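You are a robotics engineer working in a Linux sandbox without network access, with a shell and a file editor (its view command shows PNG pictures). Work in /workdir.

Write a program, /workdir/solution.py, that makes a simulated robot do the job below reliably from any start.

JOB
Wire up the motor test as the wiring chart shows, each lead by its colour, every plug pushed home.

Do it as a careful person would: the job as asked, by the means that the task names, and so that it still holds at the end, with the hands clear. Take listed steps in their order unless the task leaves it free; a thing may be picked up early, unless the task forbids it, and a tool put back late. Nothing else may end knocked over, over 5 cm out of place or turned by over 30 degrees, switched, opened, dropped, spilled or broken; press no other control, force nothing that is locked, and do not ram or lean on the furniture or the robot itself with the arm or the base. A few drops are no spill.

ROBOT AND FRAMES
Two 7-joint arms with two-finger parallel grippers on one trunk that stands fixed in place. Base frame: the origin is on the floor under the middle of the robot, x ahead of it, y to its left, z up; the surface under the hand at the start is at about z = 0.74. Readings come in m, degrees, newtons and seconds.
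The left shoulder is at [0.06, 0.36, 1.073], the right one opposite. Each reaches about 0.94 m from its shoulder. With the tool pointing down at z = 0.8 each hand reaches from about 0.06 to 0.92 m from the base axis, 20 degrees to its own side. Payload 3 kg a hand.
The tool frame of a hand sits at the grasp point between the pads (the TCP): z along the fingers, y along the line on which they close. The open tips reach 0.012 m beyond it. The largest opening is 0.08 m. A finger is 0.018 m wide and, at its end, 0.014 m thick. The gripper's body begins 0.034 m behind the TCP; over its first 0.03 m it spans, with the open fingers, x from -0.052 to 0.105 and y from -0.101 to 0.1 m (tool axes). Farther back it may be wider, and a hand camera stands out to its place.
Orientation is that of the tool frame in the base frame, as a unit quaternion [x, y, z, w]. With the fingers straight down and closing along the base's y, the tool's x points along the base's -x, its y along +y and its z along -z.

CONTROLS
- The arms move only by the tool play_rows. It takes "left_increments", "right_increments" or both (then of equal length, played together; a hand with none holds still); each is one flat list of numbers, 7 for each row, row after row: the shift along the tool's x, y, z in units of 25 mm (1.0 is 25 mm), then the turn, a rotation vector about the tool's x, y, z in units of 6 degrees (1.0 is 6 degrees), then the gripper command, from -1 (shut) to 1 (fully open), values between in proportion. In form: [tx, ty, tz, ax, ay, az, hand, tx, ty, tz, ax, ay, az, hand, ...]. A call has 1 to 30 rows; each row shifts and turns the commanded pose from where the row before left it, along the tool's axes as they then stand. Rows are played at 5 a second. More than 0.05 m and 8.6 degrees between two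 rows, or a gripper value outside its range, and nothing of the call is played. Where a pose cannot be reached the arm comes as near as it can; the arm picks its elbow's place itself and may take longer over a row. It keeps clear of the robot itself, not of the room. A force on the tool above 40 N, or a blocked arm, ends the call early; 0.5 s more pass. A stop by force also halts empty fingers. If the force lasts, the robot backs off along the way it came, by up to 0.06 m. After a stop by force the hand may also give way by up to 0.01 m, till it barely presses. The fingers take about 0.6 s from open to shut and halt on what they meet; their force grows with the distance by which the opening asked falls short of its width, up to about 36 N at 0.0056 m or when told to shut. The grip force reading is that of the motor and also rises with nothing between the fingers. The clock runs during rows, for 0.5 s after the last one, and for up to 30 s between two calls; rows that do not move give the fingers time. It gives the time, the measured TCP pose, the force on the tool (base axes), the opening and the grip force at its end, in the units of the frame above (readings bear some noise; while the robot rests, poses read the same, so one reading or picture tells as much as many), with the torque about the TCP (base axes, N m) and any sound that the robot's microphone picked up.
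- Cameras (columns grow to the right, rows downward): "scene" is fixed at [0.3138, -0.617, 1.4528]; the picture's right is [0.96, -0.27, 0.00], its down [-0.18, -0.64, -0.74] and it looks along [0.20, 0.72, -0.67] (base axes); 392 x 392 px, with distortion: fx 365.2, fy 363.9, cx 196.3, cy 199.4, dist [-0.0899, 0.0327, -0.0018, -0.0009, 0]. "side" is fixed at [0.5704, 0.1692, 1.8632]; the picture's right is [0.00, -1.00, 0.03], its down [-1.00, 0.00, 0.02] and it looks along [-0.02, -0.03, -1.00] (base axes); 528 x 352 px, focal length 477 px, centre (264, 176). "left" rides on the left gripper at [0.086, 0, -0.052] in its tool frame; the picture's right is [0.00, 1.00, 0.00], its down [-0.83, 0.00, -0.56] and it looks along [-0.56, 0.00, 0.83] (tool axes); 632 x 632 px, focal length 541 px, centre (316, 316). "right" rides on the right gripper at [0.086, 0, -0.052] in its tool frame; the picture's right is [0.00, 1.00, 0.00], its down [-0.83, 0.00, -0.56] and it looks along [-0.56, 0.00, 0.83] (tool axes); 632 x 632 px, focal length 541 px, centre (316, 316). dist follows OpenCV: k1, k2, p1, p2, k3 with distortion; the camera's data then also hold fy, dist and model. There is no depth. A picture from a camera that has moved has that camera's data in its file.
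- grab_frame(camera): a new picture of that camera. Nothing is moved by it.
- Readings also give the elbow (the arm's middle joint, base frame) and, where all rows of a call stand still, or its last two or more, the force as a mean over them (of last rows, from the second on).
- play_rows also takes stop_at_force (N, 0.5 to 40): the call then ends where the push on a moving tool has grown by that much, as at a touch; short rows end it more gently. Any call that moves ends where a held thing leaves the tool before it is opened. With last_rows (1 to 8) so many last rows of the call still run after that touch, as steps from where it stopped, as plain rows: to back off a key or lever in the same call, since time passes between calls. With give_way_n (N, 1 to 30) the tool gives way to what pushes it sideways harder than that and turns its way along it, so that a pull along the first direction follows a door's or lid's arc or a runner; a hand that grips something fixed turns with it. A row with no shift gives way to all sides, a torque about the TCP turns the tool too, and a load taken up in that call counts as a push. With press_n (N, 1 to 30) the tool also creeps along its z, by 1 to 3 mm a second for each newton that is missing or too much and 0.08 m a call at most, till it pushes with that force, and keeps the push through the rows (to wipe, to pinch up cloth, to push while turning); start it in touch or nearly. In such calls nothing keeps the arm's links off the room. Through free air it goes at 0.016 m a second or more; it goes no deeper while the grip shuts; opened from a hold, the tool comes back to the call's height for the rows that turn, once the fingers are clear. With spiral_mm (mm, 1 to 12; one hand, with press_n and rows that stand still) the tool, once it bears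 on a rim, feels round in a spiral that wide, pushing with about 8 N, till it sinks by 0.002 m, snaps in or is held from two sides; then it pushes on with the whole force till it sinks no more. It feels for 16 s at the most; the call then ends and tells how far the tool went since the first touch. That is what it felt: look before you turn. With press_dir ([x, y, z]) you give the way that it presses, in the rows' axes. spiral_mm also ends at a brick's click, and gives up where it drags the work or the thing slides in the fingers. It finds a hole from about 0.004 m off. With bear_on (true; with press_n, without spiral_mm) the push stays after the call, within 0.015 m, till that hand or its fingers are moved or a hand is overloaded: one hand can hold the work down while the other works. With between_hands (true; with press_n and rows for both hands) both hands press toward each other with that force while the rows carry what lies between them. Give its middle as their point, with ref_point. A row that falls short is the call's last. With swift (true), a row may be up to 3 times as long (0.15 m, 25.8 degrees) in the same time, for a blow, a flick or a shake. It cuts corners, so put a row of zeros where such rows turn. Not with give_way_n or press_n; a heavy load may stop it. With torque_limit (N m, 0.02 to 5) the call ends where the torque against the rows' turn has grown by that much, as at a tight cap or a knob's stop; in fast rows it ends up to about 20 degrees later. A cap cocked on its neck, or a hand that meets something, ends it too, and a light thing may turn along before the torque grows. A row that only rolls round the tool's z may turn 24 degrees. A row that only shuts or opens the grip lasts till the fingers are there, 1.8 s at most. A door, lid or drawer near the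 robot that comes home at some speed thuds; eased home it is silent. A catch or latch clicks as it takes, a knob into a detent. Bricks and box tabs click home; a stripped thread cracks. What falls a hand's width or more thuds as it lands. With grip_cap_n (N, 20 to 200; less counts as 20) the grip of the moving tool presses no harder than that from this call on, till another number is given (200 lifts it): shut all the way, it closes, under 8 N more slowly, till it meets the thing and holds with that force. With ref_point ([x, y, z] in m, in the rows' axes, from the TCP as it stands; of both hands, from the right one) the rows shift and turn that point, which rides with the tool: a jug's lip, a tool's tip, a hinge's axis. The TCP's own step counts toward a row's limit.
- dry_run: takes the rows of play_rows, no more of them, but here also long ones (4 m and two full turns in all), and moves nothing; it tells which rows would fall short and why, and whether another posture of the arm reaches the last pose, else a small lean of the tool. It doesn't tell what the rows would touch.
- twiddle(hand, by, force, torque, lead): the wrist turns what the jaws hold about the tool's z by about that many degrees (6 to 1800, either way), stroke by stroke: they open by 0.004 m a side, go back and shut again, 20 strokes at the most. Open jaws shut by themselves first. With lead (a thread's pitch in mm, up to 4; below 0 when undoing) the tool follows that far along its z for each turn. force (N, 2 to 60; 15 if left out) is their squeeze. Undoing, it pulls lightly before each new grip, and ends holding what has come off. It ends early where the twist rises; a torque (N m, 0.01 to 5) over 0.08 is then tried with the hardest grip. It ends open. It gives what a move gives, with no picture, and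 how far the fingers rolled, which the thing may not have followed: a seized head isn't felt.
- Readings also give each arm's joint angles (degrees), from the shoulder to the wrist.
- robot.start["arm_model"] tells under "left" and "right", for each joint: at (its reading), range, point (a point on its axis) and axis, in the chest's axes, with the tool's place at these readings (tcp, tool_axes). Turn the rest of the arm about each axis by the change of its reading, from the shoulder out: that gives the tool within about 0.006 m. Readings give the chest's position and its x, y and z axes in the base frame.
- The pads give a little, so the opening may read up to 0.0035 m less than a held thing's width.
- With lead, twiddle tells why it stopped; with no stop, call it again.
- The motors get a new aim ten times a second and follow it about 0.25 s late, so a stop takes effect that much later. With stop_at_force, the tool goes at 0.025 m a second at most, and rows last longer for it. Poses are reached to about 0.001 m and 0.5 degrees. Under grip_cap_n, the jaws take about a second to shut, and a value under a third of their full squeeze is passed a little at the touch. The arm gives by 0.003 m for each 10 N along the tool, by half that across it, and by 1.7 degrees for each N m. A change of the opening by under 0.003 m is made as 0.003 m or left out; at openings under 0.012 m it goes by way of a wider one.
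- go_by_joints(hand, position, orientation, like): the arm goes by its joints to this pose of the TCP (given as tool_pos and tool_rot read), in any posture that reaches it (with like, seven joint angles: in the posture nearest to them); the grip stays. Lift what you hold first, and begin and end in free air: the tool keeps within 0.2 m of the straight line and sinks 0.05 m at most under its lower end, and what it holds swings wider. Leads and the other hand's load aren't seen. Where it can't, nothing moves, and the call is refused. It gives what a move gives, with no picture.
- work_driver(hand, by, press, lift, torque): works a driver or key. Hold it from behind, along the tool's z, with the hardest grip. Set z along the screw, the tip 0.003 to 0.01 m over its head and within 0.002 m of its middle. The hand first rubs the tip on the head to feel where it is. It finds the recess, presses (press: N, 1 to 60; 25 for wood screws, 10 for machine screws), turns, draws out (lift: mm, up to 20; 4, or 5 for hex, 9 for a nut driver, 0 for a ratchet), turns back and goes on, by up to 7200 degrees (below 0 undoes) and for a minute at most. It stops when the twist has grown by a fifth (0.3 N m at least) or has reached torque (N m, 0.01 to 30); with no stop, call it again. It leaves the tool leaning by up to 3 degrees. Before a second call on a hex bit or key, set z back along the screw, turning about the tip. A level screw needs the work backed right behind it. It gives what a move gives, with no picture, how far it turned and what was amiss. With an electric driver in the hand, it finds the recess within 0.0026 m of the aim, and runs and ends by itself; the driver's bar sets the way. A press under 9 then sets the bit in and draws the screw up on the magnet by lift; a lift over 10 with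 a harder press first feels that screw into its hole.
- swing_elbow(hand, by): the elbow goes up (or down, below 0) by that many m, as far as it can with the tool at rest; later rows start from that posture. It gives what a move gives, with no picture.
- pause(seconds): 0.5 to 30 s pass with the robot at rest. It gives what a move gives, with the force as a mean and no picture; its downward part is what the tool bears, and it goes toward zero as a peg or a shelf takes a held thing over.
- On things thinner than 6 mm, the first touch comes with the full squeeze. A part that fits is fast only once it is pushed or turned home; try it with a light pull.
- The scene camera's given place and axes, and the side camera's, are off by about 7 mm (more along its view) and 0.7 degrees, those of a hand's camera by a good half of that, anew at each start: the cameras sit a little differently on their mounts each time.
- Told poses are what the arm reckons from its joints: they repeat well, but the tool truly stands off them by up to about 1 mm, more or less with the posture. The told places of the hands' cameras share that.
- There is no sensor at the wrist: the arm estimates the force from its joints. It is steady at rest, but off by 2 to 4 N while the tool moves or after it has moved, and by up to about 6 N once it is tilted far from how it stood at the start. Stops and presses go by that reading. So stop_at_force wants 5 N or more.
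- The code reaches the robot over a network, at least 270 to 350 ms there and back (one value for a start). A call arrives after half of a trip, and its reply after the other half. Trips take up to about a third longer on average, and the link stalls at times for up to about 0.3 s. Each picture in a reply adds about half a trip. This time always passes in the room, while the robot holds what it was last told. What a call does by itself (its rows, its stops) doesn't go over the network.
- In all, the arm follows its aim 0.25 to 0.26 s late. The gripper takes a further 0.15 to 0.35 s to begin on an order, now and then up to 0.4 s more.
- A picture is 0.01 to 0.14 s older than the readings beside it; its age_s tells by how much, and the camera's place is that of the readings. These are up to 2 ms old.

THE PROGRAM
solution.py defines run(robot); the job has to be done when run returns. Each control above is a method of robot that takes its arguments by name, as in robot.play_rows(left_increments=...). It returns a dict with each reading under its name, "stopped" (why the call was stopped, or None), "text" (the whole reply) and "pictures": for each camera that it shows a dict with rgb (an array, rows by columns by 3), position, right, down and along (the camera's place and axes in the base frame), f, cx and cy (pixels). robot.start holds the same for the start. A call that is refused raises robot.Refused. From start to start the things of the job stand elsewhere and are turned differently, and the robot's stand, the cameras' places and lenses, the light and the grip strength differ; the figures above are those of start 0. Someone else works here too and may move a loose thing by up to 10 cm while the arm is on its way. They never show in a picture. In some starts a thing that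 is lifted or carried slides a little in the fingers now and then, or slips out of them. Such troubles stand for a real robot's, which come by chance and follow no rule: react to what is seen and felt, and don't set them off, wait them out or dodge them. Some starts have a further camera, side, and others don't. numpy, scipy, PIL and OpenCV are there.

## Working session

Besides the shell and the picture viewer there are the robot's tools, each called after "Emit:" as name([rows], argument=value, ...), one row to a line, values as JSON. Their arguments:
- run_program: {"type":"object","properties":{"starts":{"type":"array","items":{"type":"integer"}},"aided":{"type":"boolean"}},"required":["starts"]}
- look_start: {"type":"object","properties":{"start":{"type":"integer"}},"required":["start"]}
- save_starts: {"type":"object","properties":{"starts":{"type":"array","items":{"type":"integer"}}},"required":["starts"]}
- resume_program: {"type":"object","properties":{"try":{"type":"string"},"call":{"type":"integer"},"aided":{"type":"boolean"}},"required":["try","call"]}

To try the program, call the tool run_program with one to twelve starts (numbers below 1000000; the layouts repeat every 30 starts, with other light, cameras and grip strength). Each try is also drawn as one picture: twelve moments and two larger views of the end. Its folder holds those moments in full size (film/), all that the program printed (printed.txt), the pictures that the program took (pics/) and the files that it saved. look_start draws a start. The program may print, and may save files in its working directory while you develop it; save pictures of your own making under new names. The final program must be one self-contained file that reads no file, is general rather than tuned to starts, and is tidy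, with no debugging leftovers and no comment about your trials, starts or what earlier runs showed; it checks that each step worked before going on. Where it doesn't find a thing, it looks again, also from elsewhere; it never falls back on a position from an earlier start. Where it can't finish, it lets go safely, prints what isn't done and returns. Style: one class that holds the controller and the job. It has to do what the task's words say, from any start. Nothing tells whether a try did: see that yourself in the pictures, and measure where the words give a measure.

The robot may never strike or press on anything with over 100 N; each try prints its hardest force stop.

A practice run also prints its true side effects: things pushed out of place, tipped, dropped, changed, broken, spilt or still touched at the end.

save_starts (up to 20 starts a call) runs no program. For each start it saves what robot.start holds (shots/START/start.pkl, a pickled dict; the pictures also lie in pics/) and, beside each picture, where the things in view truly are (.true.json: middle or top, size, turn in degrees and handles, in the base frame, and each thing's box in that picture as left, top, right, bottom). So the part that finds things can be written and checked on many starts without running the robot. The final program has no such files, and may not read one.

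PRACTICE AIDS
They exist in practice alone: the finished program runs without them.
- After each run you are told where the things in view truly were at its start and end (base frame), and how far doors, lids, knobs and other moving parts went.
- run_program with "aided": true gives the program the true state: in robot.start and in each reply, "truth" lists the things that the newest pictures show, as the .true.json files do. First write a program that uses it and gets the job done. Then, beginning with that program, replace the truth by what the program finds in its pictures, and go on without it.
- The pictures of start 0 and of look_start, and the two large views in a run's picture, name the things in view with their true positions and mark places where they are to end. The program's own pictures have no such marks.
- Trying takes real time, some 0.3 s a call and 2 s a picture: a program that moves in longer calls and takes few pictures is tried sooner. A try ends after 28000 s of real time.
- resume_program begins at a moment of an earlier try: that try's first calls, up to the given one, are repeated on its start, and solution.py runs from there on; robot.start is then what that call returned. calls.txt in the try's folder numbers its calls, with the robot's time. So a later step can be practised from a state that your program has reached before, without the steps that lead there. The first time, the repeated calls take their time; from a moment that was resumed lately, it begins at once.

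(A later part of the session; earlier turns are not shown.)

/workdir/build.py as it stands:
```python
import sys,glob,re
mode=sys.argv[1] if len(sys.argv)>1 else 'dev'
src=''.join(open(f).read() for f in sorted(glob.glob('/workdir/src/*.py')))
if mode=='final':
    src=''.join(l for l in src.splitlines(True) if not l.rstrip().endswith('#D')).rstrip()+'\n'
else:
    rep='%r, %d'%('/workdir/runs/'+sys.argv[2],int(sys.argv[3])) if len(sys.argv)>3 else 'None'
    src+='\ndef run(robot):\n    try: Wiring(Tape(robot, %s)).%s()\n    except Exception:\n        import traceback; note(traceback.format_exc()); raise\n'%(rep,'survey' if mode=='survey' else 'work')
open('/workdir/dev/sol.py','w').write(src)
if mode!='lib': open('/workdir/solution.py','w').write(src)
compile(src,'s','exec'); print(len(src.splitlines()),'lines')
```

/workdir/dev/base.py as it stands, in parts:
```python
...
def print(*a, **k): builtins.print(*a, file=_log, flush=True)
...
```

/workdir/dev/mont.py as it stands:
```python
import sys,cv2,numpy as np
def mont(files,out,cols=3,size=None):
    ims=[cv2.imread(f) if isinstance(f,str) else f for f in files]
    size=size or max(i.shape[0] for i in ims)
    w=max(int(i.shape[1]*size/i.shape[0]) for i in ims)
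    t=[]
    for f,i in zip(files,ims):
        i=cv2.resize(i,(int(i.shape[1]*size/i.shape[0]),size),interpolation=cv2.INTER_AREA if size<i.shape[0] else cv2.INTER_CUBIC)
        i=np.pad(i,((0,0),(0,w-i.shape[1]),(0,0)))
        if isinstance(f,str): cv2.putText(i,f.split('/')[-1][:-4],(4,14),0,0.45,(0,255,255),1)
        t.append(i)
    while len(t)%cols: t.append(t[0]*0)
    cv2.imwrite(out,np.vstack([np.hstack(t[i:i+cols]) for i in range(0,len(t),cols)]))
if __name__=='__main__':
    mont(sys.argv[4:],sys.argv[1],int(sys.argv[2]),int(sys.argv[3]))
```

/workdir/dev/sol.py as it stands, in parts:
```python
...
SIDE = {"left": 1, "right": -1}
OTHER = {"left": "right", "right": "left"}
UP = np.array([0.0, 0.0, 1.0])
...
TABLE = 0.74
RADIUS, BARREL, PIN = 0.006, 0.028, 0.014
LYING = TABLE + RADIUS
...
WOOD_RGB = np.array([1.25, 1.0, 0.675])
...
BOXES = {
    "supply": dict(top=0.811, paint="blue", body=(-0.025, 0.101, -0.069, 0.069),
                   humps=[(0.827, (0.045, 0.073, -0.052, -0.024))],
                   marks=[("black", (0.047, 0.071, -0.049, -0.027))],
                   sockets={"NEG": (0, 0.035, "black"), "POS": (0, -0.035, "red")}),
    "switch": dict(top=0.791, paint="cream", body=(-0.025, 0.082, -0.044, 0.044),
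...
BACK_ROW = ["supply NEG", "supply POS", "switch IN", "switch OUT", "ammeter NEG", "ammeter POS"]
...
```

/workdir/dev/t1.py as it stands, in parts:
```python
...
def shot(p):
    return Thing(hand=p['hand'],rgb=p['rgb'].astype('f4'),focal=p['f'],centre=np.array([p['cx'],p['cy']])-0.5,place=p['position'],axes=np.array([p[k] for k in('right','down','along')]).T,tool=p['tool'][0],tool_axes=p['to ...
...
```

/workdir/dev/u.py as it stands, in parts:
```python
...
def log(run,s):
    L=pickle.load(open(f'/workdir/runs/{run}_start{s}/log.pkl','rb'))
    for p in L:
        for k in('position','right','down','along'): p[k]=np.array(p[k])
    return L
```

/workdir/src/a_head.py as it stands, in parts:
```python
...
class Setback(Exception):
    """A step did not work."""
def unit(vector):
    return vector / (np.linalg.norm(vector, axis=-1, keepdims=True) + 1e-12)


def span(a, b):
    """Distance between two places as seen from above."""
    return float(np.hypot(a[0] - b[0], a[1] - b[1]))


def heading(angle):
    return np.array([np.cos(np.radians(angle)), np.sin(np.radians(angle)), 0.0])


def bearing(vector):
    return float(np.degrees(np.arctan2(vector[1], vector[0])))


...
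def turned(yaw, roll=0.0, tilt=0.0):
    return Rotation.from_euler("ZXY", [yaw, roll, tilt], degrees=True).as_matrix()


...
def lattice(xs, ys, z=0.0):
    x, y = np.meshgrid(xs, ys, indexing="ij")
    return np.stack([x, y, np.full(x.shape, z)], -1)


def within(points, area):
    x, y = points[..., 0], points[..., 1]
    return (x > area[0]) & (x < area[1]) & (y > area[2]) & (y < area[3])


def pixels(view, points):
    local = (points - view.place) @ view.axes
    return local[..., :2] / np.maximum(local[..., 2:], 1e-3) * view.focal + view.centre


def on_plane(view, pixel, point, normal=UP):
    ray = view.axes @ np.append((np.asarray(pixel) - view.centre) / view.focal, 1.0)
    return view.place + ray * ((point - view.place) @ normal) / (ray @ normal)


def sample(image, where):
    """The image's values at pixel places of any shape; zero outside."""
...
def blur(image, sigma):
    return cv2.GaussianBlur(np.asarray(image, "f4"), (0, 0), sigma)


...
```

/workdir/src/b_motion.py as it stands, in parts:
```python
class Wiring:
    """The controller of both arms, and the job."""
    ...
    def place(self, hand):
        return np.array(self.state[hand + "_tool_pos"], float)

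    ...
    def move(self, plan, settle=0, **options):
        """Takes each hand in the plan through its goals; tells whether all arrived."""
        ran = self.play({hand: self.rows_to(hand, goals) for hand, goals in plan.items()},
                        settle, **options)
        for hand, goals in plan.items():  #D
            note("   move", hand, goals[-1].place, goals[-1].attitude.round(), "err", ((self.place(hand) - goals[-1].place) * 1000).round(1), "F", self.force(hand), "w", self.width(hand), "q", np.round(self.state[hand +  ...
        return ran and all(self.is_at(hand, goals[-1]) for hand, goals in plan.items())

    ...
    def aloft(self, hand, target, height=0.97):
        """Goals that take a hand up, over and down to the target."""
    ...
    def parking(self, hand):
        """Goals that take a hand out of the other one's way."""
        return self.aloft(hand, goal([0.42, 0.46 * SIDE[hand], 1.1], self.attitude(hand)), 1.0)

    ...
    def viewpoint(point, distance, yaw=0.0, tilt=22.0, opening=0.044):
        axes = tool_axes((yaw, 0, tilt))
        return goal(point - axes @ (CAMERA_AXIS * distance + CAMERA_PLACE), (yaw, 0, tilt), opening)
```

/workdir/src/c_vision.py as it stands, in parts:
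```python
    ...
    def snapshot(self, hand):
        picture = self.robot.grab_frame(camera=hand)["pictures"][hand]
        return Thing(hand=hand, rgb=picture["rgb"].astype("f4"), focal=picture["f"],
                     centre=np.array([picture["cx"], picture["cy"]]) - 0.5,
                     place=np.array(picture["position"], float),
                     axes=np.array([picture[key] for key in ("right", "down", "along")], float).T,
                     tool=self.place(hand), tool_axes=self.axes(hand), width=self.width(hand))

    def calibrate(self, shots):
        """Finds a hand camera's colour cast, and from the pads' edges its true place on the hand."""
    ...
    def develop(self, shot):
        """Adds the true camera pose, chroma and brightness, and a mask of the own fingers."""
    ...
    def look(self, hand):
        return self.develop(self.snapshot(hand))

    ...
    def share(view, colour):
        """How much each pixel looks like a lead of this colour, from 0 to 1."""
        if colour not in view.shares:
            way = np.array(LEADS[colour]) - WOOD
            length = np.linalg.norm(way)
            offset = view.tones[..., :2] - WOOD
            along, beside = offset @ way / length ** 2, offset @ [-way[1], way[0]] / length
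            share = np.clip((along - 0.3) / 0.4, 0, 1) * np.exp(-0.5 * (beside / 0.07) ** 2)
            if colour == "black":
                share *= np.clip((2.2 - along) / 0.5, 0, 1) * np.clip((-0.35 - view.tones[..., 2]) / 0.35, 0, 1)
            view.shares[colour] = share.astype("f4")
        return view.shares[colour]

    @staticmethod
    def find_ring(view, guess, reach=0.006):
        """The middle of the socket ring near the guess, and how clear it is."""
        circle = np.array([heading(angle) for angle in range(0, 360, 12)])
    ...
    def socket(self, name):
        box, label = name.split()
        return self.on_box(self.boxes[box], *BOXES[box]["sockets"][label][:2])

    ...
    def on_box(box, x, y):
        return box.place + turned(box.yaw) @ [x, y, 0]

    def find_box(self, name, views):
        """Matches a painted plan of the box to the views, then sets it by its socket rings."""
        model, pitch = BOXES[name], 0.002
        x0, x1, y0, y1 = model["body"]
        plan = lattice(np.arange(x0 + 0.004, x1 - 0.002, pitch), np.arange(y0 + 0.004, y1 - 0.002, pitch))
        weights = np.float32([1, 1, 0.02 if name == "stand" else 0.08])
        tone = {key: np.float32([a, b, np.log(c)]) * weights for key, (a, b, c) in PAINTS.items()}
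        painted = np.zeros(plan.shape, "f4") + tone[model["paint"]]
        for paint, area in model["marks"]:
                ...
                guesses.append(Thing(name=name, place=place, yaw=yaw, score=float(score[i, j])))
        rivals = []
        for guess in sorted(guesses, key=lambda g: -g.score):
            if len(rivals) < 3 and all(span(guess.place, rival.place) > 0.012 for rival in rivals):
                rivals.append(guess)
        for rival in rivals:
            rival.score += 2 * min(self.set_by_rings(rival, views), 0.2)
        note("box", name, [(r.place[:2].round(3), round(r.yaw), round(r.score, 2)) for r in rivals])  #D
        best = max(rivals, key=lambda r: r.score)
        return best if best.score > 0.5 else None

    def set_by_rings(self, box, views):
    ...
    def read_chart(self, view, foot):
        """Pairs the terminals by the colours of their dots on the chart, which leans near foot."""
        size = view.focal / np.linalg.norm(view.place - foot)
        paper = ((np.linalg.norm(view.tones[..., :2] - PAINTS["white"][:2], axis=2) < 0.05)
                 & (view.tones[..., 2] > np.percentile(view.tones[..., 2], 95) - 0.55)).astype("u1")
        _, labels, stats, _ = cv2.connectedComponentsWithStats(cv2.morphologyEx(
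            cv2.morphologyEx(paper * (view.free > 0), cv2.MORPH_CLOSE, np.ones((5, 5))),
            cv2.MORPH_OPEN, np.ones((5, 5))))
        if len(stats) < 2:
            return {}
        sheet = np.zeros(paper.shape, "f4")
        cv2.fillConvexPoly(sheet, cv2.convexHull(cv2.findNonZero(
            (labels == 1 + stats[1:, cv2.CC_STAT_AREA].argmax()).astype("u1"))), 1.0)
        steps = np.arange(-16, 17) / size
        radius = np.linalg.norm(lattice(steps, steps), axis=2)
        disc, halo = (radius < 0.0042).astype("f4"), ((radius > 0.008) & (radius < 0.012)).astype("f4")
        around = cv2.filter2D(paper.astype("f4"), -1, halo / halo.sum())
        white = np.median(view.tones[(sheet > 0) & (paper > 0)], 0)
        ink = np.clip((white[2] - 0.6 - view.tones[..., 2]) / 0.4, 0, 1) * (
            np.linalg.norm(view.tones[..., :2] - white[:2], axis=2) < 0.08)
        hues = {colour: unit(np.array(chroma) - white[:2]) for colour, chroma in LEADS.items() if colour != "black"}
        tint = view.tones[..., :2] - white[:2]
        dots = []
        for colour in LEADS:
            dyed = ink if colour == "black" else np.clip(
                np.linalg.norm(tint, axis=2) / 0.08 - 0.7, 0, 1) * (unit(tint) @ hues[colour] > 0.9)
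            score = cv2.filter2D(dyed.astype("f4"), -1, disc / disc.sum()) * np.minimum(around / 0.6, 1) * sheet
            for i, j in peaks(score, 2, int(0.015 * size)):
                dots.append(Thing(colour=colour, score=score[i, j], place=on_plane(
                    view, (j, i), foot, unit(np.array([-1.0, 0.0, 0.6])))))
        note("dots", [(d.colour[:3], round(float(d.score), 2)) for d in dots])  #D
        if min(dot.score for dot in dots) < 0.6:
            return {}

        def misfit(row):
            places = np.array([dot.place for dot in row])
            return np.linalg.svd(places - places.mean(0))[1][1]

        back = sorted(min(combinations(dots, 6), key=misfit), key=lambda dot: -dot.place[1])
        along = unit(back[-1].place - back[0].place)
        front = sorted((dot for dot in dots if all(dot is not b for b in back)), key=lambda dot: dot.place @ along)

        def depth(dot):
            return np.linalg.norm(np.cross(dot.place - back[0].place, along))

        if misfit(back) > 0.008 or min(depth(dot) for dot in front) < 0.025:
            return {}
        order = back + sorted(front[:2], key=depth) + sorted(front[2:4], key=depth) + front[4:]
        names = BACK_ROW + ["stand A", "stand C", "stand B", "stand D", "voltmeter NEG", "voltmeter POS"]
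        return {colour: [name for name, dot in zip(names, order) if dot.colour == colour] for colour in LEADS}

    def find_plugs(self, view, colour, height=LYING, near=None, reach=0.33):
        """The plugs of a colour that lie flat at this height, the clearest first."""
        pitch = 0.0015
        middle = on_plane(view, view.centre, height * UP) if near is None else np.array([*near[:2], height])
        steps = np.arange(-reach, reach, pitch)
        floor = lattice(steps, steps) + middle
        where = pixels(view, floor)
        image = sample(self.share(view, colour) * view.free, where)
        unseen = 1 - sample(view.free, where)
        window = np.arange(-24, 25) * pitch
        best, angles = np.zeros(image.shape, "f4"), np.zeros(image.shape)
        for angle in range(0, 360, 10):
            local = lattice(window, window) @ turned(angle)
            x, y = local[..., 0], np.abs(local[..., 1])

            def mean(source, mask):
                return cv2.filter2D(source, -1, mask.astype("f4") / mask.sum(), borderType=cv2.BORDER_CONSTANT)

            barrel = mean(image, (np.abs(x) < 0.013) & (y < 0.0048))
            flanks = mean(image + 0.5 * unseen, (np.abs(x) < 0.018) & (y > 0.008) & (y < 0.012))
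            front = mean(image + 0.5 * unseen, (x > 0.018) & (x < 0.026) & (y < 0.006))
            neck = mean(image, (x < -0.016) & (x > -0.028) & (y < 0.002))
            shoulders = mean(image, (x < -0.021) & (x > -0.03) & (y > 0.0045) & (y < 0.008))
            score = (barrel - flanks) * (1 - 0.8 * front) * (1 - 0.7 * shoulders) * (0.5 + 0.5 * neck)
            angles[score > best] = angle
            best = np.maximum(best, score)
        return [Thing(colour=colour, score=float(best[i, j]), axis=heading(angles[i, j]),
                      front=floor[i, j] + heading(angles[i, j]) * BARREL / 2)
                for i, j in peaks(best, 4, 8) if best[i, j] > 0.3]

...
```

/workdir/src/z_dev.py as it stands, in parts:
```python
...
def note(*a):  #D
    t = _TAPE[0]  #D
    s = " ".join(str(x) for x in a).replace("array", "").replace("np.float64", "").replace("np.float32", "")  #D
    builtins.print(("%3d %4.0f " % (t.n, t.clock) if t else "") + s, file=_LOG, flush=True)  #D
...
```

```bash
                f=w.fit_plug([v],g,turned(bearing(g.axis)),(3,3,0.3,1,10))
                e=min([(span(f.front,a+heading(y)*0.011),a,y) for a,y in T],key=lambda x:x[0],default=None)
                o+=' | %.2f s%.1f f%.1f '%(g.score,f.sides,f.face)+('%s %.0f'%(((f.front-e[1]-heading(e[2])*0.011)[:2]*1000).round(),wrap(bearing(f.axis)-e[2])) if e and e[0]<0.02 else '?%s'%f.front[:2].round(2))
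            if o or T: print(v.hand[0],c,len(T),o)
    print('times',t1-t,t2-t1,t3-t2,time.time()-t3)
E
python3 dev/t1.py 0 3 | cut -c1-260
```

```text
651 lines
calibrate left [-2.02 -1.32 -1.7   0.19] 0.39 [1.01 0.99 1.  ] [112.  92.  61.]
calibrate right [ 0.64 -1.   -2.86 -0.35] 0.37 [1.   0.99 1.01] [124. 100.  66.]
box supply [(([0.674, 0.208]), 0, 0.89), (([0.663, 0.207]), 18, 0.47), (([0.695, 0.202]), -36, 0.39)]
box switch [(([0.695, 0.07 ]), 0, 1.32), (([0.696, 0.082]), -15, 0.63), (([0.698, 0.057]), 18, 0.61)]
box ammeter [(([ 0.673, -0.05 ]), 0, 1.31), (([ 0.505, -0.046]), -12, 0.93), (([ 0.661, -0.053]), 27, 0.94)]
box voltmeter [(([ 0.505, -0.046]), -12, 0.79), (([ 0.492, -0.046]), 15, 0.67), (([ 0.673, -0.05 ]), 0, 0.81)]
box stand [(([0.563, 0.155]), 0, 1.15), (([ 0.824, -0.371]), -21, 0.22), (([0.756, 0.214]), 3, 0.26)]
dots [('bla', 1.0), ('bla', 1.0), ('red', 1.0), ('red', 1.0), ('yel', 1.0), ('yel', 1.0), ('blu', 1.0), ('blu', 1.0), ('gre', 1.0), ('gre', 1.0), ('pur', 1.0), ('pur', 1.0)]
{}
l black 2  | 0.47 s0.5 f0.7 ?[0.66 0.28] | 0.40 s0.6 f0.7 ?[0.67 0.63] | 0.40 s0.6 f0.4 ?[0.74 0.57] | 0.38 s0.4 f0.7 ?[0.71 0.64]
l red 2  | 0.93 s1.0 f1.0 [-0. -0.] 0 | 0.91 s1.0 f1.0 [0. 0.] -0 | 0.51 s0.8 f0.2 ?[0.63 0.45] | 0.50 s0.8 f0.2 ?[0.65 0.41]
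l yellow 2 
l blue 2  | 0.86 s1.0 f1.0 [0. 1.] -0 | 0.84 s1.0 f1.0 [1. 0.] -0 | 0.58 s0.8 f0.1 ?[0.59 0.54] | 0.55 s0.8 f0.2 ?[0.6 0.5]
l green 2  | 0.76 s0.8 f1.0 [-1. -1.] -2 | 0.37 s0.7 f0.4 ?[0.46 0.22]
r black 2  | 0.72 s0.9 f0.9 [ 0. -1.] 1 | 0.67 s1.0 f1.0 [ 0. -1.] -0 | 0.63 s0.8 f0.3 ?[ 0.63 -0.19] | 0.58 s0.9 f0.5 ?[ 0.62 -0.15]
r red 2 
r yellow 2  | 0.96 s1.0 f1.0 [-0.  0.] 0 | 0.96 s1.0 f1.0 [-0.  0.] 1 | 0.50 s0.7 f0.3 ?[ 0.47 -0.23] | 0.50 s0.7 f0.1 ?[ 0.46 -0.27]
r blue 2 
r green 2 
r purple 0  | 0.89 s0.8 f0.8 ?[ 0.52 -0.2 ] | 0.88 s1.0 f0.9 ?[ 0.53 -0.24] | 0.60 s0.6 f0.2 ?[ 0.56 -0.19] | 0.55 s0.6 f0.0 ?[ 0.57 -0.23]
times 1.454960823059082 4.053882122039795 0.19835710525512695 13.582354068756104
calibrate left [-1.38 -1.33  4.28  0.27] 0.38 [0.98 1.   1.02] [141. 110.  73.]
calibrate right [ 6.1  -1.2   3.42  0.39] 0.41 [0.98 1.01 1.01] [136. 106.  71.]
box supply [(([0.68 , 0.163]), 6, 0.87), (([0.667, 0.159]), 27, 0.41), (([0.704, 0.157]), -36, 0.3)]
box switch [(([0.692, 0.017]), -2, 1.31), (([0.697, 0.006]), 15, 0.67), (([0.694, 0.031]), -15, 0.65)]
box ammeter [(([ 0.674, -0.103]), 1, 1.27), (([ 0.66, -0.11]), 36, 0.94), (([ 0.528, -0.107]), 0, 0.9)]
box voltmeter [(([ 0.528, -0.107]), 0, 1.04), (([ 0.513, -0.112]), 33, 0.78), (([ 0.532, -0.14 ]), 30, 0.49)]
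box stand [(([0.556, 0.094]), -4, 0.92), (([0.693, 0.145]), 24, 0.36), (([0.76 , 0.167]), 0, 0.25)]
dots [('bla', 1.0), ('bla', 1.0), ('red', 1.0), ('red', 1.0), ('yel', 1.0), ('yel', 1.0), ('blu', 1.0), ('blu', 1.0), ('gre', 1.0), ('gre', 1.0), ('pur', 1.0), ('pur', 1.0)]
{'black': ['supply NEG', 'stand A'], 'red': ['supply POS', 'switch IN'], 'yellow': ['switch OUT', 'ammeter POS'], 'blue': ['ammeter NEG', 'stand B'], 'green': ['stand D', 'voltmeter POS'], 'purple': ['stand C', 'voltmeter NEG']}Traceback (most recent call last):
  File "/workdir/dev/t1.py", line 21, in <module>
    f=w.fit_plug([v],g,turned(bearing(g.axis)),(3,3,0.3,1,10))
  File "/workdir/dev/sol.py", line 596, in fit_plug
    x = least_squares(residuals, x, diff_step=None, x_scale=leeway, max_nfev=20).x
        ~~~~~~~~~~~~~^^^^^^^^^^^^^^^^^^^^^^^^^^^^^^^^^^^^^^^^^^^^^^^^^^^^^^^^^^^
    return func(*args, **kwargs)
    result = trf(vector_fun.fun, vector_fun.jac, x0, f0, J0, lb, ub, ftol, xtol,
                 gtol, max_nfev, x_scale, loss_function, tr_solver,
                 tr_options.copy(), verbose, callback=callback_wrapped)
    return trf_no_bounds(
        fun, jac, x0, f0, J0, ftol, xtol, gtol, max_nfev, x_scale,
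        loss_function, tr_solver, tr_options, verbose, callback=callback)
    f_new = fun(x_new)
    self._update_fun()
    ~~~~~~~~~~~~~~~~^^
    self.f = self.fun_wrapped(xp_copy(self.x))
             ~~~~~~~~~~~~~~~~^^^^^^^^^^^^^^^^^
    return np.atleast_1d(self.fun(x))
                         ~~~~~~~~^^^
    return self.f(x, *self.args, **self.kwargs)
           ~~~~~~^^^^^^^^^^^^^^^^^^^^^^^^^^^^^^
  File "/workdir/dev/sol.py", line 591, in residuals
    soft = np.concatenate(misses(x)) / 0.7
                          ~~~~~~^^^
  File "/workdir/dev/sol.py", line 587, in misses
    return [((self.outline(view, *posed(x))[0] - edge) * normal).sum(1)
              ~~~~~~~~~~~~~~~~~~~~~~~~~~~~~~~~~^~~~~~
ValueError: operands could not be broadcast together with shapes (46,2) (50,2) 
```

```bash
cd /workdir; python3 - <<'E'
import re
f='src/c_vision.py'; s=open(f).read()
a=s.index('    def find_plugs'); 
s=s[:a]+'''    def find_plugs(self, view, colour, height=LYING):
        """The plugs of a colour that lie flat at this height, the clearest first."""
        share = self.share(view, colour) * view.free
        steps = np.arange(-0.4, 0.4, 0.0015)
        floor = lattice(steps, steps) + on_plane(view, view.centre, height * UP)
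        image = sample(share, pixels(view, floor))
        likely = (blur(image, 2) > 0.5) & (blur(image, 10) < 0.6)
        middles = floor[likely & (self.ground(floor) < height)]
        layers = np.dstack([share, np.maximum(share, 0.5 * (1 - view.free))]) - 0.5

        def mean(layer, xs, ys, angle):
            points = lattice(np.linspace(*xs), [y * side for y in ys for side in (-1, 1)]).reshape(-1, 3)
            return sample(layers, pixels(view, middles[:, None] + points @ turned(angle).T))[..., layer].mean(1) + 0.5

        scores = np.zeros((36, len(middles)))
        for k in range(36 if len(middles) else 0):
            barrel = mean(0, (-0.012, 0.012, 7), (0.001, 0.004), k * 10)
            flanks = mean(1, (-0.017, 0.017, 8), (0.0085, 0.011), k * 10)
            front = mean(1, (0.019, 0.026, 3), (0.003, 0.005), k * 10)
            neck = mean(0, (-0.028, -0.017, 5), (0.001,), k * 10)
            shoulders = mean(1, (-0.031, -0.022, 3), (0.005, 0.0075), k * 10)
            scores[k] = (barrel - flanks) * (1 - 0.8 * front) * (1 - 0.7 * shoulders) * (0.4 + 0.6 * neck)
        plugs = []
        while len(plugs) < 6 and scores.size and scores.max() > 0.3:
            k, n = np.unravel_index(scores.argmax(), scores.shape)
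            axis = heading(k * 10)
            guess = Thing(colour=colour, front=middles[n] + axis * BARREL / 2, axis=axis)
            plug = self.fit_plug([view], guess, turned(k * 10), (3, 3, 0.3, 1, 10))
            plug.score = scores[k, n] * (0.6 * plug.sides + 0.4 * plug.face) * (0.5 + 0.5 * self.tail(view, plug))
            plugs.append(plug)
            scores[:, within((middles - middles[n]) @ turned(k * 10), (-0.028, 0.015, -0.008, 0.008))] = 0
        return sorted((plug for plug in plugs if plug.score > 0.2), key=lambda plug: -plug.score)

    def tail(self, view, plug):
        """How clearly a cable goes on from the back of a lying plug, from 0 to 1."""
        lengths = np.linspace(0, 0.03, 12)
        points = np.array([[(-0.04 - lengths, shift + lengths * np.tan(np.radians(bend)) + beside, -lengths / 8)
                            for beside in (0, -0.005, 0.005)]
                           for shift in np.linspace(-0.003, 0.003, 7) for bend in range(-40, 41, 4)])
        where = pixels(view, plug.front + points.transpose(0, 1, 3, 2) @ turned(bearing(plug.axis)).T)
        if plug.colour == "black":
            seen = -sample(view.tones[..., 2], where) / 0.4
        else:
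            seen = sample(self.share(view, plug.colour), where) / 0.6
        ridge = np.clip(seen[:, 0] - seen[:, 1:].max(1), 0, 1)
        return float(np.where(sample(view.free, where[:, 0]) > 0.5, ridge, 0.6).mean(1).max())

    @staticmethod
    def outline(view, front, axis, facing):
        """Pixels on a barrel's outline, their outward normals, and which end (or 0) they are on."""
        eye = view.place - front
        toward = unit(eye - axis * (eye @ axis))
        lean = np.degrees(np.arccos(RADIUS / (eye @ toward)))
        arc = 180 if facing else 0
        spots = [(-length, side * lean, 0) for side in (-1, 1) for length in np.linspace(0.001, 0.027, 14)]
        spots += [(0, arc + side * angle, 1) for side in (-1, 1) for angle in range(28 if facing else 4, 70, 8)]
        spots += [(-BARREL, 180 - arc + side * angle, -1) for side in (-1, 1) for angle in (52, 60, 68)]
        along, angle, end = np.array(spots).T
        radial = (np.outer(np.cos(np.radians(angle)), toward)
                  + np.outer(np.sin(np.radians(angle)), np.cross(axis, toward)))
        points = front + np.outer(along, axis) + RADIUS * radial
        tangent = np.where(end[:, None] == 0, axis, np.cross(axis, radial))
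        outward = np.where(end[:, None] == 0, radial, np.outer(end, axis))
        where = pixels(view, points)
        normal = unit(pixels(view, points + 1e-4 * tangent) - where)[:, ::-1] * [1, -1]
        normal *= np.sign(((pixels(view, points + 1e-4 * outward) - where) * normal).sum(1))[:, None]
        return where, normal, end

    def trace(self, view, colour, where, normal, scope):
        """Moves outline pixels along their normals onto the barrel's edge; tells how sure each is."""
        offsets = np.arange(-scope, scope + 0.01, 0.5)
        normal = normal[:, None]
        line = where[:, None] + offsets[:, None] * normal
        contrast = np.linalg.norm(np.sqrt(sample(view.rgb, line + 1.2 * normal))
                                  - np.sqrt(sample(view.rgb, line - 1.2 * normal)), axis=2)
        share = self.share(view, colour)
        drop = sample(share, line - 3 * normal) - sample(share, line + 3 * normal)
        merit = (np.minimum(contrast, 2 + 0.2 * contrast) * np.clip(drop + 0.1, 0, 0.5)
                 * np.exp(-0.5 * (offsets / scope) ** 2))
        rough = offsets[merit.argmax(1)]
        weight = (contrast * np.exp(-0.5 * ((offsets - rough[:, None]) / 2) ** 2)) ** 4 + 1e-9
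        offset = (weight * offsets).sum(1) / weight.sum(1)
        return where + offset[:, None] * normal[:, 0], np.clip((merit.max(1) - 0.15) / 0.4, 0, 1)

    def fit_plug(self, views, plug, frame, leeway):
        """Fits a barrel to the edges in the views.

        The frame's first axis lies along the plug. The leeway is how far off the guess may be: in
        shifts along the frame's axes (mm), then in turns about its second and third (degrees).
        """
        leeway = np.array(leeway, float)

        def posed(x):
            axis = Rotation.from_rotvec(frame @ [0, x[3], x[4]], degrees=True).apply(plug.axis)
            return plug.front + frame @ x[:3] / 1000 + (axis - plug.axis) * BARREL / 2, axis

        def outlines(x):
            return [self.outline(view, *posed(x), (view.place - plug.front) @ plug.axis > 0) for view in views]

        def misses(x):
            return ((np.concatenate([line[0] for line in outlines(x)]) - edges) * normals).sum(1)

        def residuals(x):
            miss = misses(x)
            return np.append(0.85 * trust * np.sign(miss) * np.sqrt(np.log1p(miss ** 2)), x / leeway)

        x = np.zeros(5)
        for scope in (0.004, 0.002, 0.0008):
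            lines = outlines(x)
            traced = [self.trace(view, plug.colour, where, normal,
                                 2 + scope * view.focal / np.linalg.norm(view.place - plug.front))
                      for view, (where, normal, _) in zip(views, lines)]
            edges, trust = map(np.concatenate, zip(*traced))
            _, normals, end = map(np.concatenate, zip(*lines))
            x = least_squares(residuals, x, x_scale=leeway, max_nfev=15, xtol=1e-3, ftol=1e-3).x
        agree = trust * (np.abs(misses(x)) < 1.5)
        front, axis = posed(x)
        return Thing(colour=plug.colour, front=front, axis=axis, change=x,
                     sides=float(agree[end == 0].mean()), face=float(agree[end == 1].mean()))

    def ground(self, points):
        """Height of the table or of the box top under these points."""
        height = np.full(points.shape[:-1], TABLE)
        for name, box in self.boxes.items():
            height[within((points - box.place) @ turned(box.yaw), BOXES[name]["body"])] = BOXES[name]["top"]
        return height

'''
s=s.replace('''        best = max(rivals, key=lambda r: r.score)
        return best if best.score > 0.5 else None
''','''        return [rival for rival in rivals if rival.score > 0.5]

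    def find_boxes(self, views):
        """Takes the best set of matches in which no two boxes share a place."""
        sets = [boxes for boxes in product(*(self.match_box(name, views) for name in BOXES))
                if all(span(a.place, b.place) > 0.06 for a, b in combinations(boxes, 2))]
        if sets:
            self.boxes = {box.name: box for box in max(sets, key=lambda boxes: sum(b.score for b in boxes))}
        return bool(sets)
''').replace('def find_box(self','def match_box(self').replace('misfit(back) > 0.008','misfit(back) > 0.022').replace('for dot in front) < 0.025','for dot in front) < 0.02')
open(f,'w').write(s)
E
cat > src/d_job.py <<'E'
    # ------------------------------------------------------------------ survey

    def photograph(self, plan):
        """Sends hands to viewpoints and takes a picture with each."""
        self.move({hand: self.aloft(hand, target) for hand, target in plan.items()})
        return [self.snapshot(hand) for hand in plan]

    def survey(self):
        stops = [((0.62, 0.47), (0.62, -0.36)), ((0.68, 0.24), (0.68, -0.1)), ((0.5, 0.24), (0.5, -0.1))]
        shots = []
        for stop in stops:
            shots += self.photograph({hand: self.viewpoint(np.array([*spot, LYING]), 0.5)
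                                      for hand, spot in zip(SIDE, stop)})
        self.cameras = {hand: self.calibrate([s for s in shots if s.hand == hand]) for hand in SIDE}
        self.overview = [self.develop(shot) for shot in shots]
        for x, y in ((0.6, 0.17), (0.74, 0.3), (0.55, 0.33)):
            if self.find_boxes(self.overview[2:]):
                break
            self.overview += map(self.develop, self.photograph(
                {hand: self.viewpoint(np.array([x, y - 0.34 * (hand == "right"), LYING]), 0.46, tilt=12)
                 for hand in SIDE}))
        else:
            raise Setback("the boxes were not found")
        foot = np.mean([self.socket(name) for name in BACK_ROW], 0) + [0.2, 0, 0.07]
        for hand, shift, distance in (("left", 0, 0.52), ("right", 0, 0.52), ("left", 0.06, 0.46),
                                      ("right", -0.06, 0.58)):
            target = self.viewpoint(foot + [0, shift, 0], distance, -12 * SIDE[hand], -12)
            self.move({hand: [target], OTHER[hand]: self.parking(OTHER[hand])})
            self.chart = self.read_chart(self.look(hand), foot)
            note(self.chart)  #D
            if self.chart:
                return
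        raise Setback("the wiring chart could not be read")

E
python3 build.py lib; sed -i 's/^    for n in BOXES: w.boxes.*/    w.find_boxes(V[2:4])/; s/f=w.fit_plug.*/f=g/' dev/t1.py; python3 dev/t1.py 0 10 > v/o.txt; grep -v '^box\|^dots\|^calib' v/o.txt | grep -v ' 2 $' | sed 's/ s1.0 f1.0//g' | grep 'black\|times\|{}' | cut -c1-200
```

```text
716 lines
{'black': ['supply NEG', 'stand A'], 'red': ['supply POS', 'switch IN'], 'yellow': ['switch OUT', 'ammeter POS'], 'blue': ['ammeter NEG', 'stand B'], 'green': ['stand D', 'voltmeter POS'], 'purple': [
r black 2  | 0.68 s0.9 f0.9 [ 0. -1.] 1 | 0.63 [ 0. -1.] -0 | 0.28 s1.0 f0.6 ?[ 0.75 -0.47] | 0.24 s1.0 f0.3 ?[ 0.42 -0.47] | 0.23 s1.0 f0.3 ?[ 0.35 -0.47] | 0.23 s1.0 f0.2 ?[ 0.41 -0.47]
times 1.596944808959961 4.185210466384888 0.19702696800231934 1.868330478668213
{'black': ['supply NEG', 'stand A'], 'red': ['supply POS', 'switch IN'], 'yellow': ['switch OUT', 'ammeter POS'], 'blue': ['ammeter NEG', 'stand B'], 'green': ['stand D', 'voltmeter POS'], 'purple': [
r black 2  | 0.47 s1.0 f0.9 [ 0. -0.] -0 | 0.45 s1.0 f0.8 [1. 0.] -0
times 1.4813013076782227 4.320169687271118 0.20633244514465332 1.5133812427520752
{}
r black 2  | 0.46 s1.0 f0.9 [ 1. -1.] 0 | 0.35 s1.0 f0.9 [ 1. -1.] -1 | 0.26 s1.0 f0.8 ?[ 0.83 -0.52] | 0.24 s0.9 f0.4 ?[ 0.81 -0.52] | 0.21 s0.8 f0.5 ?[ 0.76 -0.52] | 0.20 s0.7 f0.5 ?[ 0.67 -0.53]
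times 1.5568604469299316 4.0296807289123535 0.19416213035583496 1.8031549453735352
{}
r black 2  | 0.48 s1.0 f0.9 [-3. -0.] -1 | 0.45 s0.8 f1.0 ?[ 0.81 -0.19] | 0.45 s1.0 f0.9 [-3. -1.] -1
times 1.4606523513793945 4.330347061157227 0.19773411750793457 1.5176548957824707
{'black': ['supply NEG', 'stand A'], 'red': ['supply POS', 'switch IN'], 'yellow': ['switch OUT', 'ammeter POS'], 'blue': ['ammeter NEG', 'stand B'], 'green': ['stand D', 'voltmeter POS'], 'purple': [
r black 2  | 0.60 [ 3. -2.] -0 | 0.55 [ 2. -1.] 0 | 0.31 s1.0 f0.8 ?[ 0.73 -0.47] | 0.29 s1.0 f0.6 ?[ 0.79 -0.48] | 0.25 s1.0 f0.1 ?[ 0.41 -0.47] | 0.21 s0.9 f0.2 ?[ 0.47 -0.47]
times 1.606349229812622 4.295114278793335 0.1885662078857422 1.7919187545776367
{}
r black 2  | 0.44 s1.0 f0.9 ?[ 0.87 -0.24] | 0.44 s0.9 f0.9 [2. 3.] 1 | 0.25 s0.9 f0.0 [-1.  3.] 0
times 1.2820234298706055 3.382263422012329 0.16863417625427246 1.0933802127838135
{'black': ['supply NEG', 'stand A'], 'red': ['supply POS', 'switch IN'], 'yellow': ['switch OUT', 'ammeter POS'], 'blue': ['ammeter NEG', 'stand B'], 'green': ['stand D', 'voltmeter POS'], 'purple': [
r black 2  | 0.36 s1.0 f0.8 [1. 2.] 1
times 1.2067410945892334 4.075177431106567 0.19027137756347656 1.661794900894165
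{'black': ['supply NEG', 'stand A'], 'red': ['supply POS', 'switch IN'], 'yellow': ['switch OUT', 'ammeter POS'], 'blue': ['ammeter NEG', 'stand B'], 'green': ['stand D', 'voltmeter POS'], 'purple': [
r black 2  | 0.45 s1.0 f0.8 [ 2. -2.] 0 | 0.40 s1.0 f0.8 [ 2. -2.] 0 | 0.23 s0.8 f0.6 ?[ 0.81 -0.53]
times 1.5035803318023682 4.139605760574341 0.1958751678466797 1.6785082817077637
{'black': ['supply NEG', 'stand A'], 'red': ['supply POS', 'switch IN'], 'yellow': ['switch OUT', 'ammeter POS'], 'blue': ['ammeter NEG', 'stand B'], 'green': ['stand D', 'voltmeter POS'], 'purple': [
r black 2  | 0.48 s1.0 f0.8 [0. 1.] 1 | 0.37 s1.0 f0.7 [0. 0.] 0
times 1.4603395462036133 4.308509588241577 0.1962273120880127 1.6919810771942139
{}
r black 2  | 0.49 [-0.  1.] -0 | 0.48 [0. 1.] 0 | 0.41 s0.9 f0.9 ?[ 0.81 -0.24]
times 1.2347557544708252 3.6236705780029297 0.17303967475891113 1.3860738277435303
```

```bash
cd /workdir; grep -B1 '^{}' v/o.txt | grep dots | cut -c1-220; cat > dev/t2.py <<'E'
exec(open('/workdir/dev/t1.py').read().split('for s in range')[0])
from mont import mont
ims=[]
for s in (3,5,6,9):
    L=u.log('012',s); S=[shot(p) for p in L]; w=Wiring(R)
    for h,i in(('left',5),('right',6)):
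        w.cameras[h]=w.calibrate([S[i]]); tb=np.median(np.concatenate([x.rgb[20:300:4,::4].reshape(-1,3) for x in (S[i-5],S[i-3])]),0); g=WOOD_RGB/tb; g/=g.mean(); w.cameras[h].gain=g.astype('f4')
    v=w.develop(S[1]); ims+=[S[1].rgb[...,::-1].astype('u1'),np.dstack([(w.share(v,'black')*255).astype('u1')]*3),S[4].rgb[...,::-1].astype('u1')]
    for x in L[1]['truth']:
        if x['name']=='black plug':
            c=np.array(x['centre']); a=heading(x['yaw']-90)
            P=np.array([c+a*t+np.cross(UP,a)*y for t in np.linspace(-.012,.008,6) for y in np.linspace(-.003,.003,7)]); T=sample(v.tones,pixels(v,P)); print(s,np.percentile(T,[10,50,90],axis=0).round(3).tolist())
mont(ims,'/workdir/v/a.png',6,330)
E
python3 dev/t2.py | grep -v calib
```

```text
dots [('bla', 1.0), ('bla', 1.0), ('red', 1.0), ('red', 1.0), ('yel', 1.0), ('yel', 1.0), ('blu', 1.0), ('blu', 1.0), ('gre', 1.0), ('gre', 1.0), ('pur', 1.0), ('pur', 1.0)]
dots [('bla', 1.0), ('bla', 1.0), ('red', 1.0), ('red', 1.0), ('yel', 1.0), ('yel', 1.0), ('blu', 1.0), ('blu', 1.0), ('gre', 1.0), ('gre', 1.0), ('pur', 1.0), ('pur', 1.0)]
dots [('bla', 1.0), ('bla', 1.0), ('red', 1.0), ('red', 1.0), ('yel', 1.0), ('yel', 1.0), ('blu', 1.0), ('blu', 1.0), ('gre', 1.0), ('gre', 1.0), ('pur', 1.0), ('pur', 1.0)]
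dots [('bla', 1.0), ('bla', 1.0), ('red', 1.0), ('red', 1.0), ('yel', 1.0), ('yel', 1.0), ('blu', 1.0), ('blu', 1.0), ('gre', 1.0), ('gre', 1.0), ('pur', 1.0), ('pur', 1.0)]
3 [[0.01, 0.016, -1.264], [0.015, 0.03, -0.924], [0.055, 0.076, -0.448]]
3 [[0.009, 0.018, -1.183], [0.013, 0.024, -0.741], [0.032, 0.056, -0.467]]
5 [[0.03, 0.032, -1.273], [0.064, 0.072, -1.083], [0.092, 0.1, -0.519]]
5 [[0.025, 0.028, -1.285], [0.047, 0.053, -1.064], [0.089, 0.102, -0.635]]
6 [[0.015, -0.198, -1.313], [0.06, 0.03, -0.686], [0.153, 0.064, -0.261]]
6 [[0.01, 0.029, -1.236], [0.025, 0.048, -0.899], [0.065, 0.09, -0.421]]
9 [[0.017, 0.021, -1.262], [0.022, 0.026, -0.805], [0.055, 0.07, -0.625]]
9 [[0.018, 0.022, -1.211], [0.021, 0.027, -0.821], [0.056, 0.068, -0.661]]
```

View /workdir/v/a.png

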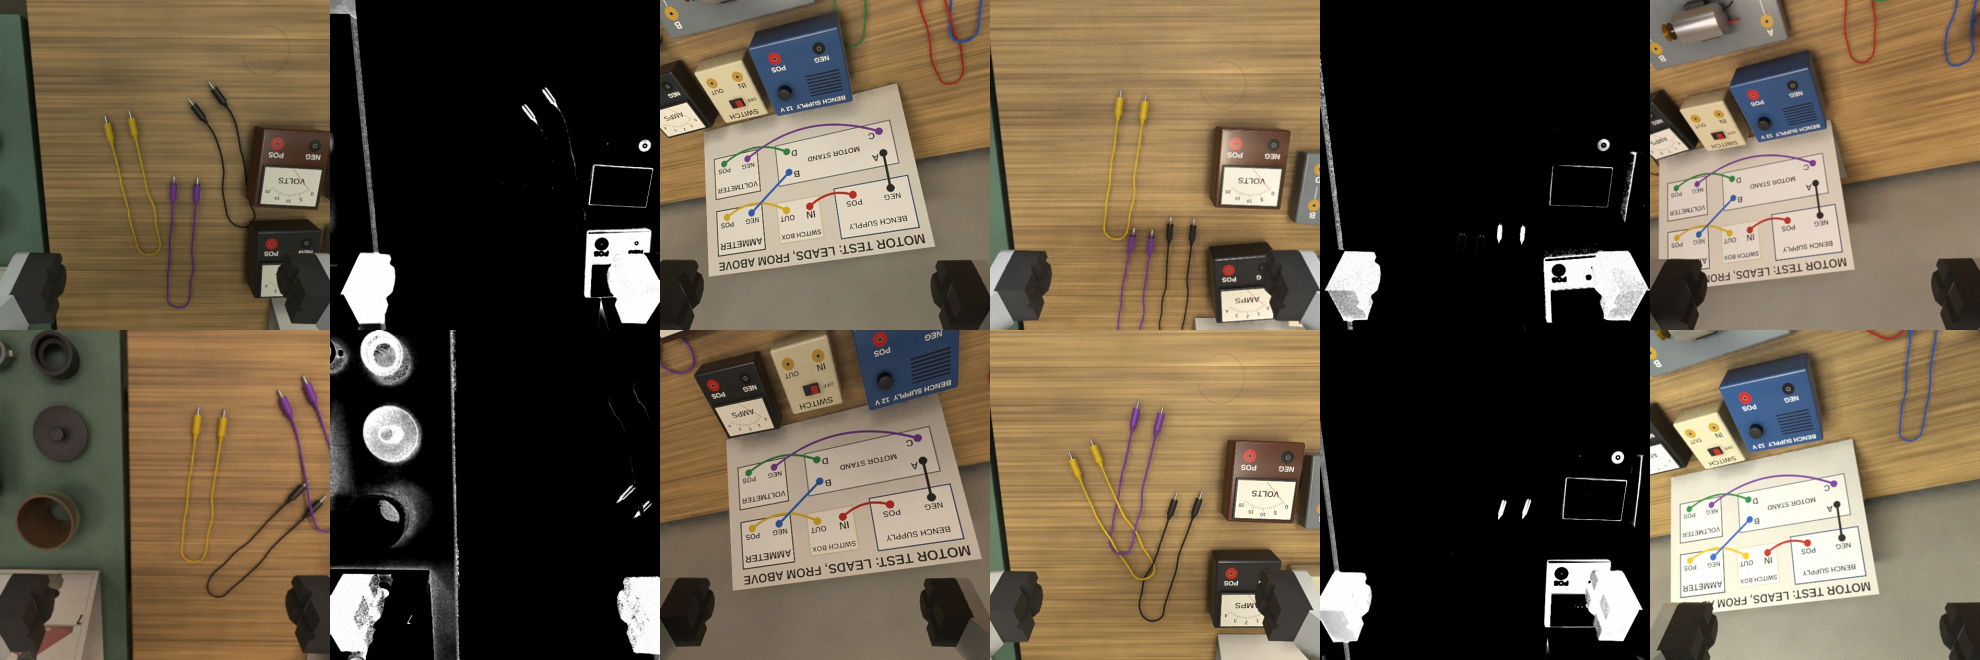

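```bash
cd /workdir; python3 - <<'E'
f='src/c_vision.py'; s=open(f).read()
a=s.index("            share = np.clip((along - 0.3)"); b=s.index("            view.shares[colour] =")
s=s[:a]+'''            if colour == "black":
                dark = -view.tones[..., 2]
                share = (np.clip(2 * dark + 1.6 * np.minimum(along, 1) - 1.2, 0, 1) * np.clip(along / 0.3, 0, 1)
                         * np.clip(4 * dark - 0.4, 0, 1) * np.clip(4.4 - 2 * along, 0, 1))
            else:
                share = np.clip((along - 0.3) / 0.4, 0, 1)
            share *= np.exp(-0.5 * (beside / 0.07) ** 2)
'''+s[b:]
s=s.replace("        if misfit(back) > 0.022","        note('chart', misfit(back), [d.colour[:3] for d in back], [(d.colour[:3], round(depth(d), 3)) for d in front])  #D\n        if misfit(back) > 0.022")
open(f,'w').write(s)
E
python3 build.py lib; python3 dev/t1.py 0 10 > v/o.txt; grep '^chart' v/o.txt;  grep -v ' 2 $' v/o.txt| sed 's/ s1.0 f1.0//g' | grep '^. black' | cut -c1-200
```

```text
721 lines
chart 0.008231085238234364 ['bla', 'red', 'red', 'yel', 'blu', 'yel'] [('pur', (0.105)), ('bla', (0.063)), ('gre', (0.104)), ('blu', (0.063)), ('pur', (0.107)), ('gre', (0.107))]
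chart 0.007806142478852194 ['bla', 'red', 'red', 'yel', 'blu', 'yel'] [('bla', (0.063)), ('pur', (0.105)), ('blu', (0.064)), ('gre', (0.106)), ('pur', (0.109)), ('gre', (0.109))]
chart 0.03978675352333534 ['bla', 'red', 'gre', 'blu', 'pur', 'gre'] [('bla', (0.055)), ('pur', (0.092)), ('yel', (0.063)), ('blu', (0.078)), ('red', (0.138)), ('yel', (0.093))]
chart 0.04300645396652141 ['bla', 'red', 'blu', 'gre', 'pur', 'gre'] [('bla', (0.061)), ('pur', (0.101)), ('yel', (0.071)), ('blu', (0.087)), ('yel', (0.104)), ('red', (0.13))]
chart 0.007262662876118308 ['bla', 'red', 'red', 'yel', 'blu', 'yel'] [('pur', (0.096)), ('bla', (0.057)), ('blu', (0.058)), ('gre', (0.096)), ('pur', (0.098)), ('gre', (0.099))]
chart 0.040648370020719436 ['bla', 'red', 'gre', 'blu', 'pur', 'gre'] [('bla', (0.057)), ('pur', (0.095)), ('yel', (0.065)), ('blu', (0.08)), ('red', (0.126)), ('yel', (0.097))]
chart 0.00883215233859239 ['bla', 'red', 'red', 'yel', 'blu', 'yel'] [('bla', (0.068)), ('pur', (0.114)), ('gre', (0.114)), ('blu', (0.069)), ('pur', (0.117)), ('gre', (0.117))]
chart 0.007321890464395779 ['bla', 'red', 'red', 'yel', 'blu', 'yel'] [('bla', (0.057)), ('pur', (0.094)), ('blu', (0.057)), ('gre', (0.095)), ('pur', (0.099)), ('gre', (0.099))]
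chart 0.008896562523339906 ['bla', 'red', 'red', 'yel', 'blu', 'yel'] [('pur', (0.113)), ('bla', (0.068)), ('blu', (0.068)), ('gre', (0.113)), ('pur', (0.117)), ('gre', (0.117))]
chart 0.04086424684476329 ['bla', 'red', 'blu', 'gre', 'pur', 'gre'] [('bla', (0.058)), ('pur', (0.096)), ('yel', (0.068)), ('blu', (0.083)), ('red', (0.131)), ('yel', (0.1))]
l black 2  | 0.25 s0.8 f0.6 ?[0.83 0.32]
r black 2  | 0.88 s0.9 f1.0 [ 0. -1.] 1 | 0.88 [ 0. -1.] -0
r black 2  | 0.83 [ 0. -0.] 0 | 0.76 [1. 0.] -0
r black 2  | 0.84 [ 1. -1.] 0 | 0.73 s1.0 f0.9 [ 1. -1.] -1
l black 2  | 0.28 s0.7 f1.0 ?[0.84 0.67]
r black 2  | 0.89 [-3. -0.] -1 | 0.83 [-3. -1.] -1 | 0.39 s0.8 f1.0 ?[ 0.81 -0.19]
r black 2  | 0.93 [ 2. -1.] 0 | 0.89 [ 2. -2.] -0 | 0.22 s1.0 f0.3 ?[ 0.55 -0.47]
r black 2  | 0.71 [4. 3.] 1 | 0.69 [4. 4.] 1 | 0.38 ?[ 0.87 -0.24]
r black 2  | 0.81 [1. 2.] 0 | 0.49 s0.8 f1.0 [1. 2.] 0 | 0.27 ?[ 0.32 -0.42] | 0.26 s1.0 f0.3 ?[ 0.41 -0.42] | 0.24 s1.0 f0.4 ?[ 0.34 -0.42]
r black 2  | 0.89 [ 2. -2.] 1 | 0.81 [ 2. -2.] 1 | 0.23 s0.7 f0.3 ?[ 0.69 -0.33]
r black 2  | 0.87 [0. 1.] 0 | 0.73 s1.0 f0.9 [0. 0.] 0
l black 2  | 0.25 s0.6 f0.9 ?[0.84 0.63]
r black 2  | 0.71 [-0.  1.] -0 | 0.65 [0. 1.] 0 | 0.37 s0.9 f0.9 ?[ 0.81 -0.24]
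```

```bash
cd /workdir; python3 - <<'E'
f='src/c_vision.py'; s=open(f).read()
s=s.replace('''- 0.55)).astype("u1")
        _, labels, stats, _ = cv2.connectedComponentsWithStats(cv2.morphologyEx(
            cv2.morphologyEx(paper * (view.free > 0), cv2.MORPH_CLOSE, np.ones((5, 5))),
            cv2.MORPH_OPEN, np.ones((5, 5))))
''','''- 0.55)).astype("u1")
        clear = view.free * self.off_boxes(view)
        _, labels, stats, _ = cv2.connectedComponentsWithStats(cv2.morphologyEx(
            cv2.morphologyEx(paper * (clear > 0), cv2.MORPH_CLOSE, np.ones((5, 5))),
            cv2.MORPH_OPEN, np.ones((5, 5))))
''').replace('''            score = cv2.filter2D(dyed.astype("f4"), -1, disc / disc.sum()) * np.minimum(around / 0.6, 1) * sheet
''','''            score = cv2.filter2D(dyed.astype("f4"), -1, disc / disc.sum()) * np.minimum(around / 0.6, 1)
            score = blur(score * sheet * clear, 1)
''').replace("for dot in dots) < 0.6:","for dot in dots) < 0.55:")
s+='''    def off_boxes(self, view, margin=0.005):
        """Mask of the pixels that show no box."""
        mask = np.ones(view.free.shape, "f4")
        for name, box in self.boxes.items():
            for top, (x0, x1, y0, y1) in [(BOXES[name]["top"], BOXES[name]["body"])] + BOXES[name]["humps"]:
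                corners = [self.on_box(box, x, y) + UP * (z - box.place[2]) for x, y, z in product(
                    (x0 - margin, x1 + margin), (y0 - margin, y1 + margin), (TABLE, top))]
                cv2.fillConvexPoly(mask, cv2.convexHull(pixels(view, np.array(corners)).astype("i4")), 0.0)
        return mask

'''
open(f,'w').write(s)
E
python3 build.py survey; python3 dev/t1.py 2 6 | grep '^chart\|^dots' | cut -c1-200
```

```text
733 lines
dots [('bla', 0.99), ('bla', 0.98), ('red', 1.0), ('red', 1.0), ('yel', 0.99), ('yel', 0.97), ('blu', 0.99), ('blu', 0.98), ('gre', 0.98), ('gre', 0.95), ('pur', 0.99), ('pur', 0.96)]
chart 0.007428702136202959 ['bla', 'red', 'red', 'yel', 'blu', 'yel'] [('bla', (0.059)), ('pur', (0.098)), ('gre', (0.097)), ('blu', (0.058)), ('pur', (0.1)), ('gre', (0.1))]
dots [('bla', 1.0), ('bla', 1.0), ('red', 1.0), ('red', 1.0), ('yel', 1.0), ('yel', 0.99), ('blu', 1.0), ('blu', 1.0), ('gre', 1.0), ('gre', 0.98), ('pur', 1.0), ('pur', 0.98)]
chart 0.008799191021781269 ['bla', 'red', 'red', 'yel', 'blu', 'yel'] [('pur', (0.107)), ('bla', (0.065)), ('gre', (0.107)), ('blu', (0.064)), ('pur', (0.11)), ('gre', (0.111))]
dots [('bla', 0.99), ('bla', 0.99), ('red', 1.0), ('red', 1.0), ('yel', 0.99), ('yel', 0.99), ('blu', 0.99), ('blu', 0.99), ('gre', 0.99), ('gre', 0.97), ('pur', 1.0), ('pur', 0.97)]
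chart 0.007532931560359118 ['bla', 'red', 'red', 'yel', 'blu', 'yel'] [('pur', (0.096)), ('bla', (0.058)), ('blu', (0.058)), ('gre', (0.096)), ('pur', (0.099)), ('gre', (0.099))]
dots [('bla', 0.94), ('bla', 0.91), ('red', 1.0), ('red', 0.99), ('yel', 0.98), ('yel', 0.95), ('blu', 0.98), ('blu', 0.97), ('gre', 0.97), ('gre', 0.93), ('pur', 0.99), ('pur', 0.94)]
chart 0.007871924216421543 ['bla', 'red', 'red', 'yel', 'blu', 'yel'] [('bla', (0.059)), ('pur', (0.099)), ('blu', (0.06)), ('gre', (0.099)), ('pur', (0.102)), ('gre', (0.102))]
```

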